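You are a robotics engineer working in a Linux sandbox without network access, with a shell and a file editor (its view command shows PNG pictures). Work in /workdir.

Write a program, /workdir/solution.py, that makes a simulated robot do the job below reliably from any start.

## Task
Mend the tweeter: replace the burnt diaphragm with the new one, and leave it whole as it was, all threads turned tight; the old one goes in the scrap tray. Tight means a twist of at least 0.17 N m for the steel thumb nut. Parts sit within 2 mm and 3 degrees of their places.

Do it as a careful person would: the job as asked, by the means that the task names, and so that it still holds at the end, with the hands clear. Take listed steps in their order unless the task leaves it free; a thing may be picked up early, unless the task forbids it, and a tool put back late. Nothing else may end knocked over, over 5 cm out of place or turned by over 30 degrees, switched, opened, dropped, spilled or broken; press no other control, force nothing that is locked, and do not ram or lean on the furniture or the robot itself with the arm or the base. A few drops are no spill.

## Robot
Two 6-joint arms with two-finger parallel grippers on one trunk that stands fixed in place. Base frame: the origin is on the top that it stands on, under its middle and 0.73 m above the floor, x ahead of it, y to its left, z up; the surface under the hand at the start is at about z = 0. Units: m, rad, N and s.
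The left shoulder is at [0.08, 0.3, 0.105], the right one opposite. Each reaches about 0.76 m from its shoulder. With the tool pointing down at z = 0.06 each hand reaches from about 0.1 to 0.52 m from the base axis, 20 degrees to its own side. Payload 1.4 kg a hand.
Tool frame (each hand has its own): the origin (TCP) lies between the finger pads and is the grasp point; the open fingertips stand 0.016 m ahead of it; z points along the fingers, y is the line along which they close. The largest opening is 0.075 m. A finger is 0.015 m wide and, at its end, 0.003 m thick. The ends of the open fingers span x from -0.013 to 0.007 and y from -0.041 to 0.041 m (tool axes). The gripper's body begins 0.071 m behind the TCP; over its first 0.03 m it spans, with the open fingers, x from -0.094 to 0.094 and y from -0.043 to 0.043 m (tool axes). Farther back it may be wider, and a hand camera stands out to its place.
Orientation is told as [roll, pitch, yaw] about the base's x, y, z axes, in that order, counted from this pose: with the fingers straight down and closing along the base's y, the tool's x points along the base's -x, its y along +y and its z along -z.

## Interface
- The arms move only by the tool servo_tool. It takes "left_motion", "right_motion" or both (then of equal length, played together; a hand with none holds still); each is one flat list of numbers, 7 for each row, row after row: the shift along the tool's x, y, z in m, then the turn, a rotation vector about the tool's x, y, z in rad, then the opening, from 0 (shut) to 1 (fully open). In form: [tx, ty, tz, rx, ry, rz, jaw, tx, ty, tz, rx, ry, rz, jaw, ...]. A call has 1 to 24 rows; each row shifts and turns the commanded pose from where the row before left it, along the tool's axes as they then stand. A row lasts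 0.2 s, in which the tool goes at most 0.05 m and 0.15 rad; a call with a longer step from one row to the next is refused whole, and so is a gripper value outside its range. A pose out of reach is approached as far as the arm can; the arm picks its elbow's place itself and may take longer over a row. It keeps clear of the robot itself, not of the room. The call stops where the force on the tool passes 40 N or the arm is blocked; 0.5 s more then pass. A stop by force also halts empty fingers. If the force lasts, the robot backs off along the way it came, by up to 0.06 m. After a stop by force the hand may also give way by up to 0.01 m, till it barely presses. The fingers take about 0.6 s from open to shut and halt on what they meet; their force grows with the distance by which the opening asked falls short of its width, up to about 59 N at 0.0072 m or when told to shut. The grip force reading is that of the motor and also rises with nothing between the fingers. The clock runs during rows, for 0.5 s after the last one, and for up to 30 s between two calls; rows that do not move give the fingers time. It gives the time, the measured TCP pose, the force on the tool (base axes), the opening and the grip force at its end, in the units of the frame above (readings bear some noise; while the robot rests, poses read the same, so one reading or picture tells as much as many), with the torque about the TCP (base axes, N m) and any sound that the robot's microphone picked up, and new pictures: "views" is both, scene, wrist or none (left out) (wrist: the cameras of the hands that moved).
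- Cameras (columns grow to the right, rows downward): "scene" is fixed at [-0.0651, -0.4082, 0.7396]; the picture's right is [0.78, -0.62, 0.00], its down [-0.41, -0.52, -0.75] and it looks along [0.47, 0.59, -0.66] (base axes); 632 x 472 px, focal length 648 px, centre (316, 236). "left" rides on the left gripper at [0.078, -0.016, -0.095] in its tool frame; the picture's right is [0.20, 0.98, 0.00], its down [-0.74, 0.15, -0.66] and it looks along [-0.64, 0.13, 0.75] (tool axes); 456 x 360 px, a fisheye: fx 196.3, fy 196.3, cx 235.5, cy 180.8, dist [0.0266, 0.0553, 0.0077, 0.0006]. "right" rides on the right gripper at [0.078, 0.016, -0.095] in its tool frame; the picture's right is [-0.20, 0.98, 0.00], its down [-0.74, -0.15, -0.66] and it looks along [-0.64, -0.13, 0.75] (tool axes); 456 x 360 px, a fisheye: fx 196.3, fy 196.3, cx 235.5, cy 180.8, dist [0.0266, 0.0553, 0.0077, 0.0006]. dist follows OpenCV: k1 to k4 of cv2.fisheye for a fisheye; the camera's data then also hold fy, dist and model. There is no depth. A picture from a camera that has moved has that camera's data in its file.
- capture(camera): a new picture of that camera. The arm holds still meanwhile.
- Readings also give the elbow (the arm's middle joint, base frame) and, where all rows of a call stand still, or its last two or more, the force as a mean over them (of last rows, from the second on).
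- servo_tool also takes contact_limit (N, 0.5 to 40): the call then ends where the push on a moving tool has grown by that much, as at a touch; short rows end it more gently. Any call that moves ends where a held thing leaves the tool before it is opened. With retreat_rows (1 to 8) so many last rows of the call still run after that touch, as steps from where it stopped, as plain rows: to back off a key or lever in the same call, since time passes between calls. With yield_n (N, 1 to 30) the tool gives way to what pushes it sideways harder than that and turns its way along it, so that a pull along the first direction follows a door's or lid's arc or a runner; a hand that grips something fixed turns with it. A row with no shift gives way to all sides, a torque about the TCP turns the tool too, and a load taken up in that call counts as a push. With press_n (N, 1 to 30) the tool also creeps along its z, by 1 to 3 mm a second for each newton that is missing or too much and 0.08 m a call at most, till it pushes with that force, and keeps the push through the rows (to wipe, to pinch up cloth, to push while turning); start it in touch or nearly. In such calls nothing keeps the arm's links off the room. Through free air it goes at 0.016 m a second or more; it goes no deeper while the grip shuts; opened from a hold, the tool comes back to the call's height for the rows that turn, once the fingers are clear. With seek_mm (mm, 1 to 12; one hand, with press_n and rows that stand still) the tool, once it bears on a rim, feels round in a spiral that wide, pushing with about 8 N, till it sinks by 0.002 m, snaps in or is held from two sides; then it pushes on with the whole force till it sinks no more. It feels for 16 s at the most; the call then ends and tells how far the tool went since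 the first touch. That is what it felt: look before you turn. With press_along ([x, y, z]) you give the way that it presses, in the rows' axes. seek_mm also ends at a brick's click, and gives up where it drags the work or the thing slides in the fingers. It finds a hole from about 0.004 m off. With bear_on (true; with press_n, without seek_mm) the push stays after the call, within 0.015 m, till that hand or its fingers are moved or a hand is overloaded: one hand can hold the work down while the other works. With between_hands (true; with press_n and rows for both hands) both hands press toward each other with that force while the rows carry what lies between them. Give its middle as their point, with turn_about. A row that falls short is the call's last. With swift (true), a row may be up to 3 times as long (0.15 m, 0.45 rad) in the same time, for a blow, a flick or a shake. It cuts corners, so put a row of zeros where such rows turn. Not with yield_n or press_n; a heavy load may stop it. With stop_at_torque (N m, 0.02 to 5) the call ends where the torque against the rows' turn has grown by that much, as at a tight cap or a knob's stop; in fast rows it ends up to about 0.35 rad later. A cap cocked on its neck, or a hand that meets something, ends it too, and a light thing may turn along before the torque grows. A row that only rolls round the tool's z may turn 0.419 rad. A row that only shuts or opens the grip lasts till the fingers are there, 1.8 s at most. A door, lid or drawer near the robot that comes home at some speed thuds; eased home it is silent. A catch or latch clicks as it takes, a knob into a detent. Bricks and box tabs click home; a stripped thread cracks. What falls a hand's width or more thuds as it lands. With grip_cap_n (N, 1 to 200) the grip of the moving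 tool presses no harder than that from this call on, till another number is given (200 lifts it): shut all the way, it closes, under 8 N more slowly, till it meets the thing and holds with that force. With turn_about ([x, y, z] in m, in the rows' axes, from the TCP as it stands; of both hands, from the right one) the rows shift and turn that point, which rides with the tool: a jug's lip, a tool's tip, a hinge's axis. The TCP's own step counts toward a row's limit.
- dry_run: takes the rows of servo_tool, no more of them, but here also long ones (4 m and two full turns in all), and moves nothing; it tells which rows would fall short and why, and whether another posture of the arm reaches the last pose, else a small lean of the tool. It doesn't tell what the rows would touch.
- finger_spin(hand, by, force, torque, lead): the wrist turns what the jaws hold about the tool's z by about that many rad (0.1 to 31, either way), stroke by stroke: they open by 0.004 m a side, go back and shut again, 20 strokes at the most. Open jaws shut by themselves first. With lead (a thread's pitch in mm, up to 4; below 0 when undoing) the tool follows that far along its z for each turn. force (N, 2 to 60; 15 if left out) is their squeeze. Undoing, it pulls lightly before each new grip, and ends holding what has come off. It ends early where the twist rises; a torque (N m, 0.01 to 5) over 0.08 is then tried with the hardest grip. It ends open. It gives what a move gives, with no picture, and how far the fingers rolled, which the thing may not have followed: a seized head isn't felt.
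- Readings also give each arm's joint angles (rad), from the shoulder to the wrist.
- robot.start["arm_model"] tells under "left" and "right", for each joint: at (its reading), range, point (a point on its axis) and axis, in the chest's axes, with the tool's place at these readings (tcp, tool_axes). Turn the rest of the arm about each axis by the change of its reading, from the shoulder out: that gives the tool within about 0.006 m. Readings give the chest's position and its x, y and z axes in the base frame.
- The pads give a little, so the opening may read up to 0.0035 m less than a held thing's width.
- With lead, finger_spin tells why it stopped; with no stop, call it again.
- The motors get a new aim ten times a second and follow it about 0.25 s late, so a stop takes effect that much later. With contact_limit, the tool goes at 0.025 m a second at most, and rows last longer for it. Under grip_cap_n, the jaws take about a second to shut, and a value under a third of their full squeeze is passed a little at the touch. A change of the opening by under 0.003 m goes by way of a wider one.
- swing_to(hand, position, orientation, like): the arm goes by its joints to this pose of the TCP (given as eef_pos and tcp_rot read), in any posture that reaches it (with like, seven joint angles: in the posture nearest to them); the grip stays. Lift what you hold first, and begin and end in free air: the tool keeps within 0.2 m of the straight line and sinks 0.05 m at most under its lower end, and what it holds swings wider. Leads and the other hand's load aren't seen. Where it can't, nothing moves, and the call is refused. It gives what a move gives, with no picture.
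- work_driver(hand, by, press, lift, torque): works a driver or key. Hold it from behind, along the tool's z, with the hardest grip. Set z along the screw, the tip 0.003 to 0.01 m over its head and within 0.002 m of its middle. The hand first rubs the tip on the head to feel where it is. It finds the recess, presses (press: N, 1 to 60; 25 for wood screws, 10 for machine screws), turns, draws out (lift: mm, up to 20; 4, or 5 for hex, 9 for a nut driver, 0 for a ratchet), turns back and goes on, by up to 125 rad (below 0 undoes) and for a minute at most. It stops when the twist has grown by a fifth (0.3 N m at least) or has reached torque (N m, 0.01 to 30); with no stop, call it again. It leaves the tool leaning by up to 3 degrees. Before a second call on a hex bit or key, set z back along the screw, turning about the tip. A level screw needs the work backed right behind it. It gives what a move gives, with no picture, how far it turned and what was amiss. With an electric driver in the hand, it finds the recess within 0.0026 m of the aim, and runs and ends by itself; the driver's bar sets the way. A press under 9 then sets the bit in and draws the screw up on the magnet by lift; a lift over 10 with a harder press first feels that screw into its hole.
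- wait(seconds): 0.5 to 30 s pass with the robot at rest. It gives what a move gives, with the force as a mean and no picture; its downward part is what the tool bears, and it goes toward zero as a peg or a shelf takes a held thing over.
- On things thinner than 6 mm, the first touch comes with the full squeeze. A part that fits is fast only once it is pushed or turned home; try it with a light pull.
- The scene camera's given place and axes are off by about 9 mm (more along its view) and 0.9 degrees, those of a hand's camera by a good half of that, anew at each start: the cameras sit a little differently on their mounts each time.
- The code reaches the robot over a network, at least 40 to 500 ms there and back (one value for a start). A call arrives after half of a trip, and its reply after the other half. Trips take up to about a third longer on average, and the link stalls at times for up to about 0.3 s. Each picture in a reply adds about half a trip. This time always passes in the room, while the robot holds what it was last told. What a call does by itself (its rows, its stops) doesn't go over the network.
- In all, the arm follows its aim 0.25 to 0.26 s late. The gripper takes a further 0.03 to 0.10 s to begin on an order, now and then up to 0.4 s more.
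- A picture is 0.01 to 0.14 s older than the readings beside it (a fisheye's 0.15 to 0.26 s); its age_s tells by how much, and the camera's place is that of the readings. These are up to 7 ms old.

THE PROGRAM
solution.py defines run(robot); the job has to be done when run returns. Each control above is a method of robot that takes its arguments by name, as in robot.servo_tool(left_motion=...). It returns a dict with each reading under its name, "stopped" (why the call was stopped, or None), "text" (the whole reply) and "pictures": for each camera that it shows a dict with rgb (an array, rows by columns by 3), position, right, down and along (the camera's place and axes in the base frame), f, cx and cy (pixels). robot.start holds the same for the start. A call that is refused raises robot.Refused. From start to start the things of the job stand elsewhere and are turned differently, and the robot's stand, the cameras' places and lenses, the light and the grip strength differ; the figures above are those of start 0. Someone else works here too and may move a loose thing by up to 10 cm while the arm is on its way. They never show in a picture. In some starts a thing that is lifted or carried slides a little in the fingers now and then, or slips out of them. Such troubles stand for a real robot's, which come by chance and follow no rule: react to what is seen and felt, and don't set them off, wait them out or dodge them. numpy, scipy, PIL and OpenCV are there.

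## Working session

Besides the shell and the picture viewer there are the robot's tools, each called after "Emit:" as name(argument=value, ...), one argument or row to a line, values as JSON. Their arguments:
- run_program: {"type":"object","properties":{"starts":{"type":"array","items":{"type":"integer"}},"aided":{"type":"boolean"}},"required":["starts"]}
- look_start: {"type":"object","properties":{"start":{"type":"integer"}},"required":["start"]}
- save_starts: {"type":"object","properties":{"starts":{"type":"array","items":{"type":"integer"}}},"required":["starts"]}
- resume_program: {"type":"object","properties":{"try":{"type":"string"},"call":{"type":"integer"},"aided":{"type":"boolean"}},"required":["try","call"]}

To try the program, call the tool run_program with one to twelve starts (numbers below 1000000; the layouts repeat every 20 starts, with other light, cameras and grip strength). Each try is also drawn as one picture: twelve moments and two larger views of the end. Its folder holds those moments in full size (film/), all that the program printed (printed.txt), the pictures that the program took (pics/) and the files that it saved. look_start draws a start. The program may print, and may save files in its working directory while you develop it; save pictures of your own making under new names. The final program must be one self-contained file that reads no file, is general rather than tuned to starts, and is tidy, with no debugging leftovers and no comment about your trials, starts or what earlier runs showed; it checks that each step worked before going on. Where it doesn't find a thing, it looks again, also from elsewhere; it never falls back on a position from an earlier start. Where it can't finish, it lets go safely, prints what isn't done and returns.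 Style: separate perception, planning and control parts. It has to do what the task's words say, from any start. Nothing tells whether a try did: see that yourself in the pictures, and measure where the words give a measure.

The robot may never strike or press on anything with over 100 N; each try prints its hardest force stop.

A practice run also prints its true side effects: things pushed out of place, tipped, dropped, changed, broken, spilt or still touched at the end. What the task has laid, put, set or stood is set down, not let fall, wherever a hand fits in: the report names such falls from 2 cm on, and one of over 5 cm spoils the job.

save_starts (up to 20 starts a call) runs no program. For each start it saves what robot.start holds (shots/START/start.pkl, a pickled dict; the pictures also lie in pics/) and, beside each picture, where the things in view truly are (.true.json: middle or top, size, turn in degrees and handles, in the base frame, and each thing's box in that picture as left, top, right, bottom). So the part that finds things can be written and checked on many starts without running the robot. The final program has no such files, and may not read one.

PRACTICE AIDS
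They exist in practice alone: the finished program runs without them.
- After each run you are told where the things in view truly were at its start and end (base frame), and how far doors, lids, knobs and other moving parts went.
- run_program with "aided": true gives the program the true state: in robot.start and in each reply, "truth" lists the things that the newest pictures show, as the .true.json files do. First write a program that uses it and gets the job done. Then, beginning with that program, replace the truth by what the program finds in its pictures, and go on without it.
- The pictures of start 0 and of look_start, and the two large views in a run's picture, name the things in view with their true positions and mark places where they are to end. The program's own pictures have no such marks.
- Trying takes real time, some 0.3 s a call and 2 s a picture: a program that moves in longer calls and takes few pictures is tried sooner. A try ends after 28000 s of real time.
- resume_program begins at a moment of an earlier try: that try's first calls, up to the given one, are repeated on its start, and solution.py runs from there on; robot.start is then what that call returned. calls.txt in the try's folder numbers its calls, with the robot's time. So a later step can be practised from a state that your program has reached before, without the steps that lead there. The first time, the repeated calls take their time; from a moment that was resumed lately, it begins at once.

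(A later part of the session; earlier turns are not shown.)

```bash
cd /workdir; cat dev/core1.py; cat dev/ctl1.py; cat dev/rec.py; cat dev/sq.py; cat dev/mont.py
```

```text
exec(open('/workdir/src/a_geometry.py').read())
import pickle
np.set_printoptions(precision=4,suppress=True,linewidth=170)
BOARD_Z=0.011; BOARD_HALF=(0.1626,0.368)
TIP=np.array([0.0038,0.0022,0.016])
FINGER=np.array([(0.006,-0.001,0.018),(0.006,0.005,0.018),(-0.008,-0.001,0.018),(-0.008,0.005,0.018),(0.007,-0.001,-0.06),(0.005,0.026,-0.052),(-0.08,-0.001,-0.06),(-0.08,0.026,-0.052),(0.005,0.026,-0.075),(0.005,-0.001,-0.075)])
PALM=np.array([(x,y,z) for x in (0.0,-0.1) for y in (-0.066,0.066) for z in (-0.064,-0.3)])
def hand_solids(opening):
    return [ConvexHull(p).equations for p in [PALM]+[(FINGER+[0,opening/2,0])*[1,s,1] for s in (1,-1)]]
def through_hull(eye,rays,planes):
    slope=rays@planes[:,:3].T;depth=-(planes[:,:3]@eye+planes[:,3])
    t=depth/np.where(np.abs(slope)<1e-12,1e-12,slope)
    return np.where(slope<0,t,0).max(1)<np.where(slope>=0,t,np.inf).min(1)
def through_drum(eye,points,drum):
    pose,radius,low,high=drum;inv=inverse(pose);eye=carry(inv,eye);d=carry(inv,points)-eye
    a,b=(low-eye[2])/d[:,2],(high-eye[2])/d[:,2]
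    t=np.clip(-(d[:,:2]@eye[:2])/(d[:,:2]**2).sum(1),np.minimum(a,b),np.maximum(a,b))
    return (norm(eye[:2]+d[:,:2]*t[:,None],1)<radius)&(t>0)
class View:
    def __init__(s,pic):
        s.rgb=pic['rgb'].astype(np.float32);s.f=pic['f'];s.centre=np.array([pic['cx'],pic['cy']]);s.k=pic.get('dist')
        s.read=frame(pic['position'],np.c_[pic['right'],pic['down'],pic['along']]);s.pose=s.read
        r,g,b=np.moveaxis(s.rgb,2,0)
        s.blue=b-r;s.grey=(r+g+b)/3;s.tint=(b-r)/(b+r+10)
        s.level=np.median(s.tint[s.tint>0.12]) if (s.tint>0.12).any() else 0.25
    def bend(s,t):
        return np.tan(t) if s.k is None else t*np.polyval(np.r_[s.k[::-1],1],t*t)
    def pixels(s,X):
        r=np.hypot(X[...,0],X[...,1])+1e-12
        return X[...,:2]*(s.f*s.bend(np.arctan2(r,X[...,2]))/r)[...,None]+s.centre
    def project(s,P): return s.pixels(carry(inverse(s.pose),P))
    def rays(s,uv):
        d=(np.asarray(uv,float)-s.centre)/s.f;r=norm(d,-1)+1e-12;T=np.linspace(0,1.5,3000);t=np.interp(r,s.bend(T),T)
        return np.concatenate([d*(np.sin(t)/r)[...,None],np.cos(t)[...,None]],-1)
    def at_height(s,uv,z):
        d=s.rays(uv)@s.pose[:3,:3].T;return s.pose[:3,3]+d*((z-s.pose[2,3])/d[...,2])[...,None]
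    def sample(s,im,uv): return ndimage.map_coordinates(im,[uv[...,1],uv[...,0]],order=1,mode='nearest')
    def shows(s,uv,m=3):
        h,w=s.rgb.shape[:2]
        return (uv[...,0]>m)&(uv[...,0]<w-1-m)&(uv[...,1]>m)&(uv[...,1]<h-1-m)&(norm(uv-s.centre,-1)<228)
    def clear(s,uv):
        rays=s.rays(uv)@s.mount[:3,:3].T
        return s.shows(uv)&~np.any([through_hull(s.mount[:3,3],rays,p) for p in s.hand],0)
def blue_edge(v,uv,n,w):
    st=np.arange(-w-3,w+3.01,0.5);Q=uv[:,None]+n[:,None]*st[None,:,None]
    g=ndimage.gaussian_filter1d(v.sample(v.blue,Q),1.6,axis=1,order=1)*2;t=v.sample(v.tint,Q)/v.level
    sc=np.where((np.roll(t,-5,1)>0.5)&(np.roll(t,5,1)<0.4),g,0);sc[:,:6]=0;sc[:,-6:]=0
    i=np.clip(sc.argmax(1),1,len(st)-2);k=np.arange(len(uv));a,b,c=g[k,i-1],g[k,i],g[k,i+1]
    return st[i]+0.5*np.clip(0.5*(a-c)/(a-2*b+c-1e-9),-1,1)-0.13,(sc[k,i]>3)&(b>=a)&(b>=c)
def ring(r,z,n=72,c=(0,0)):
    a=np.arange(n)*2*np.pi/n;N=np.c_[np.cos(a),np.sin(a),0*a]
    return np.hstack([np.r_[c,z]+r*N,N,np.cross(UP,N)])
def board_rim():
    o=[]
    for ax in (0,1):
        for sg in (1,-1):
            for u in np.arange(0.04-BOARD_HALF[1-ax],BOARD_HALF[1-ax]-0.039,0.008):
                row=np.zeros(9);row[ax]=sg*BOARD_HALF[ax];row[1-ax]=u;row[3+ax]=-sg;row[7-ax]=1;o.append(row)
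    return np.array(o)
def placed(pose,o):
    R=pose[:3,:3].T;return np.hstack([carry(pose,o[:,:3]),o[:,3:6]@R,o[:,6:]@R])
def normals(v,o):
    uv=v.pixels(o[:,:3]);t=v.pixels(o[:,:3]+1e-4*o[:,6:])-uv;out=v.pixels(o[:,:3]+1e-4*o[:,3:6])-uv
    n=np.c_[t[:,1],-t[:,0]]/(norm(t,1)[:,None]+1e-12);return uv,n*np.sign((n*out).sum(1))[:,None]
def find_tips(v):
    out=[]
    for sg in (1,-1):
        P=(TIP+[0,v.opening/2,0])*[1,sg,1];inv=inverse(v.mount)
        uv=v.pixels(carry(inv,P));d=uv-v.pixels(carry(inv,P+[0,sg*0.001,-0.015]));d/=norm(d);e=np.array([-d[1],d[0]])
        a=np.arange(-32,22,0.25);b=np.arange(-26,26,0.25);Q=uv+a[:,None,None]*d+b[None,:,None]*e
        t=v.sample(v.tint,Q)/v.level;lab,n=ndimage.label(t<0.5)
        if n==0: continue
        ids=lab[0][lab[0]>0]
        if len(ids)==0: continue
        m=lab==np.bincount(ids).argmax();rows=np.where(m.any(1))[0];top=rows[-1]
        if top>len(a)-12 or top<50: continue
        wid=m.sum(1)*0.25
        if not(2.5<wid[top-16]<10 and 6<wid[top-48]<17): continue
        B=v.sample(v.blue,Q);c=int(np.where(m[top-8])[0].mean())
        lv=(np.median(B[top+8:top+12,c-8:c+8])+np.median(B[top-48][m[top-48]]))/2
        lab,n=ndimage.label(B<lv);m=lab==lab[top-16,int(np.where(m[top-16])[0].mean())];top=np.where(m.any(1))[0][-1]
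        if top>len(a)-4: continue
        c=np.mean([np.where(m[k])[0].mean() for k in range(top-12,top-5)])
        out.append((P,uv+a[top]*d+(b[0]+0.25*c)*e))
    return out
class Cal:
    SD=np.r_[[0.02,0.02,0.02,0.06,0.04,0.04],[0.01,0.02,0.02],[0.015]*3,[0.01,0.02],[0.006]*3,[0.01]*3,[0.03,0.03,0.1],[0.02]*2]
    SLACK=np.r_[[0.0015]*3,[0.002]*3]
    def __init__(s,start,side='left'):
        s.link=Linkage(start,side);s.mount0=inverse(s.link.tool)@View(start['pictures'][side]).read
        s.x=np.zeros(31);s.x[6:9]=[0.015,0.04,0.01];s.cov=np.diag(s.SD**2);s.q=s.link.home
        s.outline=np.vstack([ring(0.056,0.017,90),ring(0.056,0.038,90),ring(0.055,0.076,90)]);s.rim=board_rim()
        s.drums=[(0.056,0.017,0.038),(0.055,0.038,0.076)];s.others=[]
    def levers(s,q):
        T,P,A=s.link.chain(q);w=(P[5]+T[:3,3])/2;l=np.cross(w-P[1:4],-UP);return (l*A[1:4]).sum(1)-[0.4,0.27,0.04]
    def twist(s,x,lev): return x[:6]+x[25:]+np.r_[0,x[6:9]*lev,0,0]
    def base(s,x): return frame(x[9:12],turn(np.r_[x[12:14],0]))
    def true(s,q,x=None,lev=None):
        x=s.x if x is None else x
        return s.base(x)@s.link.chain(q+s.twist(x,s.levers(q) if lev is None else lev))[0]
    def joints(s,T,q0):
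        qt,e=s.link.solve(inverse(s.base(s.x))@T,q0);q=qt-s.twist(s.x,np.zeros(3))
        for _ in range(2): q=qt-s.twist(s.x,s.levers(q))
        return q,(min(s.link.margin(q),s.link.margin(qt)) if e<1e-4 else -1)
    def mount(s,x=None):
        x=s.x if x is None else x
        return nudged(s.mount0,x[14:20])
    def absorb(s,v,opening,tips=False,windows=None):
        q=s.link.solve(v.read@inverse(s.mount0),s.q)[0];s.q=q;lev=s.levers(q);v.opening=opening;v.hand=hand_solids(opening)
        s.x[25:]=0;x0=s.x.copy();x=x0.copy();C=np.zeros((31,31));C[:25,:25]=s.cov;C[25:,25:]=np.diag(s.SLACK**2);I0=np.linalg.inv(C)
        def cam(x): return s.true(q,x,lev)@s.mount(x)
        def world(x): return np.vstack([placed(upright(x[20],x[21],BOARD_Z,x[22]),s.rim),placed(upright(x[23],x[24],0),s.outline)])
        v.mount=s.mount(x);T=find_tips(v) if tips else []
        TP=np.array([t[0] for t in T]).reshape(-1,3);TU=np.array([t[1] for t in T]).reshape(-1,2)
        for w in windows or ((22,14,8,4,2.5,2) if s.cov[3,3]>0.01**2 else (8,4,2.5,2)):
            v.pose=cam(x);v.mount=s.mount(x);W=world(x);L=placed(inverse(v.pose),W);uv,n=normals(v,L)
            vis=v.clear(uv)&(L[:,2]>0.02)
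            for d in [(upright(x[23],x[24],0),*d) for d in s.drums]+s.others: vis&=~through_drum(v.pose[:3,3],W[:,:3]+0.0004*W[:,3:6],d)
            k=np.where(vis)[0];d,ok=blue_edge(v,uv[k],n[k],w);m=uv[k]+n[k]*d[:,None];ok&=v.clear(m);k=k[ok];m=m[ok];n=n[k]
            def res(x): return np.r_[((v.pixels(carry(inverse(cam(x)),world(x)[k,:3]))-m)*n).sum(1),(v.pixels(carry(inverse(s.mount(x)),TP))-TU).ravel()]
            r=res(x);J=np.array([(res(x+e*1e-6)-r)*1e6 for e in np.eye(31)]).T;xl=x.copy();r0=r
            for it in range(6):
                r=r0+J@(x-xl);wt=1/(1+(r/max(w/5,0.4)/(3 if it<2 else 1))**2)/0.6**2;wt[len(k):]=1/0.4**2/(1+(r[len(k):]/(w/2))**2)
                H=I0+J.T@(J*wt[:,None]);x=x-np.linalg.solve(H,I0@(x-x0)+J.T@(wt*r))
        s.x=x;s.cov=np.linalg.inv(H)[:25,:25];v.pose=cam(x);v.mount=s.mount(x);v.res=res(x);v.m=m;v.tips=TU;v.tool=s.true(q,x,lev)
        v.jump=gap(v.tool,s.true(q,x0,lev));v.chi=(x-x0)@I0@(x-x0)
def draw(v,scale=2):
    im=v.rgb[:,:,::-1].copy();uv=np.stack(np.meshgrid(np.arange(456),np.arange(360)),-1).reshape(-1,2).astype(float)
    im[~v.clear(uv).reshape(360,456)]+=[0,0,35]
    im=cv2.resize(im.clip(0,255).astype(np.uint8),None,fx=scale,fy=scale,interpolation=cv2.INTER_CUBIC)
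    for q,e in zip(v.m,v.res): cv2.circle(im,tuple(((q+.5)*scale-.5).round().astype(int)),1,(0,255,0) if abs(e)<0.7 else (0,0,255),-1)
    for q in v.tips: cv2.circle(im,tuple(((q+.5)*scale-.5).round().astype(int)),2,(0,255,255),-1)
    return im
if __name__=='__main__':
    from mont import mont
    import time
    for run in ('003_start0','003_start1','003_start5'):
        L=pickle.load(open(f'/workdir/runs/{run}/log.pkl','rb'));c=Cal(L[0][1]);c.x[20:25]=[0.357,0.065,0,0.367,0.065];V=[];t0=time.time()
        for i in (20,21,22): c.cov[i,i]=1e-10
        c.others=[(upright(*(np.r_[0.367,0.065,0]+0.043*heading(a))),0.013,0.076,0.101) for a in (0,2.094,-2.094)]
        for t,r in L:
            if t!='cap': last=r;continue
            v=View(r['pictures']['left']);c.absorb(v,last['left_opening'],tips=last['left_opening']>0.03);V.append(v)
            if len(V) in (1,2,3,4,5,6,7,8,12,15,18,22,26) : print(len(V),len(v.m),'%.2f'%np.median(abs(v.res)),'jump',(v.jump*np.r_[[1000]*3,[57]*3]).round(1),'chi %.0f'%v.chi,'tips',v.res[len(v.m):].round(1),(c.x[14:17]*1000).round(1))
        print(c.x.round(4)[:25],time.time()-t0)
        if run[-1]=='0': mont([draw(V[i]) for i in (14,26,29)],'/workdir/v/m.png',3,0.72)
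from core1 import *
from rec import Rec
class Arm:
    def __init__(s,robot):
        s.r=robot;s.cal=c=Cal(robot.start);s.take(robot.start);s.cmd=s.read.copy();s.jaw=1.0
        T=robot.truth;b=T['repair board'][0]['centre'];m=T['horn tweeter magnet'][0]['centre'];c.x[20:25]=[b[0],b[1],0,m[0],m[1]]
        for i in (20,21,22): c.cov[i,i]=1e-10
        s.C=np.r_[m[:2],0]
        c.others=[(upright(*(s.C+0.043*heading(a))),0.013,0.076,0.101) for a in (0,2.094,-2.094)]
    def take(s,r):
        s.last=r;s.read=frame(r['left_eef_pos'],Rotation.from_euler('xyz',r['left_tcp_rot']).as_matrix()@TOOL_DOWN)
        s.q=s.cal.link.solve(s.read,np.array(r['left_joint angles'])[s.cal.link.used])[0];s.opening=r['left_opening'];s.F=np.array(r['left_ft_force'])
        return r
    def pose(s): return s.cal.true(s.q)
    def aim(s): return s.cal.true(s.cal.link.solve(s.cmd,s.q)[0])
    def sync(s): s.cmd=s.read.copy()
    def tell(s,tag,T=None):
        P=s.pose();z=P[:3,2]
        s.r.say('   ',tag,'at',(P[:3,3]*1000).round(1),'tilt',np.degrees(z[:2]).round(1),'yaw %.2f'%np.arctan2(P[0,1]*-1,P[1,1]),'lag',(gap(s.cmd,s.read)*np.r_[[1000]*3,[57]*3]).round(1),'q5 %.2f q7 %.2f'%(s.q[3],s.q[5]))
    def move(s,*Ts,jaw=None,step=0.025,rstep=0.12,hold=1,tag='',**kw):
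        if jaw is not None: s.jaw=jaw
        A=s.aim();rows=[];q=s.q;cmd=s.cmd;mg=9
        for T in Ts:
            g=gap(T,A);n=int(max(1,np.ceil(norm(g[:3])/step),np.ceil(norm(g[3:])/rstep)))
            for i in range(1,n+1):
                q,m=s.cal.joints(nudged(A,g*i/n),q);mg=min(mg,m);W=s.cal.link.chain(q)[0];D=inverse(cmd)@W;cmd=W
                rows.append(list(D[:3,3])+list(turn_vector(D[:3,:3]))+[s.jaw])
            A=T
        rows+=[[0]*6+[s.jaw]]*hold
        if mg<0.01: s.r.say('    MARGIN',round(mg,3))
        while rows:
            r=s.take(s.r.servo_tool(left_motion=[float(x) for row in rows[:24] for x in row],**kw));rows=rows[24:]
        s.cmd=cmd
        if r['stopped']: s.sync()
        s.tell(tag);return r
    def play(s,steps,tag='',**kw):
        rows=[];q=s.q;cmd=s.cmd;mg=9
        for T,jaw in steps:
            if T is None: rows.append([0]*6+[jaw]);continue
            q,m=s.cal.joints(T,q);mg=min(mg,m);W=s.cal.link.chain(q)[0];D=inverse(cmd)@W;cmd=W
            rows.append(list(D[:3,3])+list(turn_vector(D[:3,:3]))+[jaw])
        s.jaw=jaw
        if mg<0.01: s.r.say('    MARGIN',round(mg,3))
        while rows:
            r=s.take(s.r.servo_tool(left_motion=[float(x) for row in rows[:24] for x in row],**kw));rows=rows[24:]
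            if r['stopped']: break
        s.cmd=cmd
        if r['stopped']: s.sync()
        s.tell(tag);return r
    def grip(s,jaw,n=3,**kw):
        s.jaw=jaw;r=s.take(s.r.servo_tool(left_motion=[0,0,0,0,0,0,jaw]*n,**kw));s.tell('grip');return r
    def look(s,tips=False,absorb=True):
        v=View(s.r.capture(camera='left')['pictures']['left'])
        if absorb:
            s.cal.absorb(v,s.opening,tips)
            s.r.say('    look #%d'%s.r.n,len(v.m),len(v.tips),'%.2f'%np.median(abs(v.res)),'jump',(v.jump*np.r_[[1000]*3,[57]*3]).round(1),'at',(v.tool[:3,3]*1000).round(1))
        return v
    def truth(s,*names):
        for n in s.r.truth:
            if any(k in n for k in names): s.r.say('      TRUTH',n,[(t['centre'],t['size'],t['yaw'],t['tilt'],t['foot_top_z']) for t in s.r.truth[n]])
    def survey(s):
        C=s.C
        for d,yaw,tips in (((-0.02,0.12,0.14),0,0),((-0.02,0.1,0.135),0.9,0),((-0.04,0.2,0.13),0.3,1),((-0.02,0.04,0.135),0.7,0),((-0.02,0.04,0.135),-0.7,0),((-0.02,0.06,0.135),-2.1,0),((-0.06,0.14,0.09),-1.2,1)):
            s.move(hand_pose(C+d,yaw),hold=2);s.look(tips)
        s.r.say(s.cal.x.round(4))
"""Development only: logs every call, and replays an earlier try's replies for resume_program."""
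import pickle, numpy as np, os, time
class Rec:
    def __init__(s,robot,resume=None):
        s.r=robot;s.Refused=robot.Refused if robot else Exception;s.old=[];s.n=0;s.f=open('calls.pkl','wb');s.t=open('log.txt','w',buffering=1);s.truth={}
        if resume:
            s.old=load(resume[0])[:resume[1]+1];s.start=s.old[0][2]
        else: s.start=robot.start
        pickle.dump(('start',{},s.start),s.f);s.note(s.start)
    def note(s,r):
        if r.get('truth'):
            T={}
            for t in r['truth']:
                if 'size' in t and 'centre' in t: T.setdefault(t['name'],[]).append(t)
            s.truth.update(T)
    def say(s,*a): print(*a,file=s.t)
    def __getattr__(s,name):
        def call(**kw):
            s.n+=1;t0=time.time()
            if s.n<len(s.old):
                nm,_,r=s.old[s.n]
                if nm!=name: raise RuntimeError(f'replay mismatch at {s.n}: {nm} vs {name}')
            else: r=getattr(s.r,name)(**kw)
            pickle.dump((name,kw,r),s.f);s.f.flush();s.note(r)
            if name!='capture':
                ex=[l for l in r['text'].split('\n') if not l.startswith(('clock','left_','right_','chest','left joints allow','right joints allow'))]
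                d='right' if kw.get('hand')=='right' or 'right_motion' in kw else 'left'
                k={a:b for a,b in kw.items() if not a.endswith('motion') and a!='hand'}
                if d+'_eef_pos' in r: s.say(f"#{s.n} {name[:5]} {k or ''} t{r['clock']} w{time.time()-t0:.0f} o{r[d+'_opening']} g{r[d+'_grip_force']} F{r[d+'_ft_force']} T{r[d+'_ft_torque']}",r['stopped'] or '',' | '.join(ex))
                else: s.say(f"#{s.n} {name} {r['text']}")
            return r
        return call
def load(run):
    out=[];f=open(f'/workdir/runs/{run}/calls.pkl','rb')
    while True:
        try: out.append(pickle.load(f))
        except EOFError: return out
import sys,re
t=open(f'/workdir/runs/{sys.argv[1]}/log.txt').read()
t=re.sub(r"\{'swift': True\} ?",'',t);t=re.sub(r' +',' ',t).replace('\n NUT',' NUT');t=re.sub(r'\n (?!look)',' ',t)
t=re.sub(r' q5 \S+ q7 \S+','',t).replace('servo ','').replace(', ',',')
a,b=(int(x) for x in sys.argv[2:4]) if len(sys.argv)>3 else (0,9999);on=a==0
for l in t.split('\n'):
    m=re.match(r'#(\d+)',l)
    if m: on=a<=int(m.group(1))<=b
    if on: print(l[:260])
import sys,cv2,numpy as np
def mont(files,out,cols=3,scale=1.4,crop=None):
    ims=[]
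    for f in files:
        im=cv2.imread(f) if isinstance(f,str) else f
        if crop: im=im[crop[1]:crop[3],crop[0]:crop[2]]
        im=cv2.resize(im,None,fx=scale,fy=scale,interpolation=cv2.INTER_CUBIC if scale>1 else cv2.INTER_AREA)
        if isinstance(f,str): cv2.putText(im,f.split('/')[-1][:-4],(5,15),0,0.5,(0,255,0),1)
        ims.append(im)
    h=max(i.shape[0] for i in ims);w=max(i.shape[1] for i in ims)
    ims=[np.pad(i,((0,h-i.shape[0]),(0,w-i.shape[1]),(0,0))) for i in ims]
    while len(ims)%cols: ims.append(np.zeros_like(ims[0]))
    cv2.imwrite(out,np.vstack([np.hstack(ims[k:k+cols]) for k in range(0,len(ims),cols)]))
if __name__=='__main__':
    a=sys.argv[1:];crop=None
    if a[0]=='-c': crop=[int(x) for x in a[1].split(',')];a=a[2:]
    mont(a[2:],'/workdir/v/m.png',int(a[0]),float(a[1]),crop)
```

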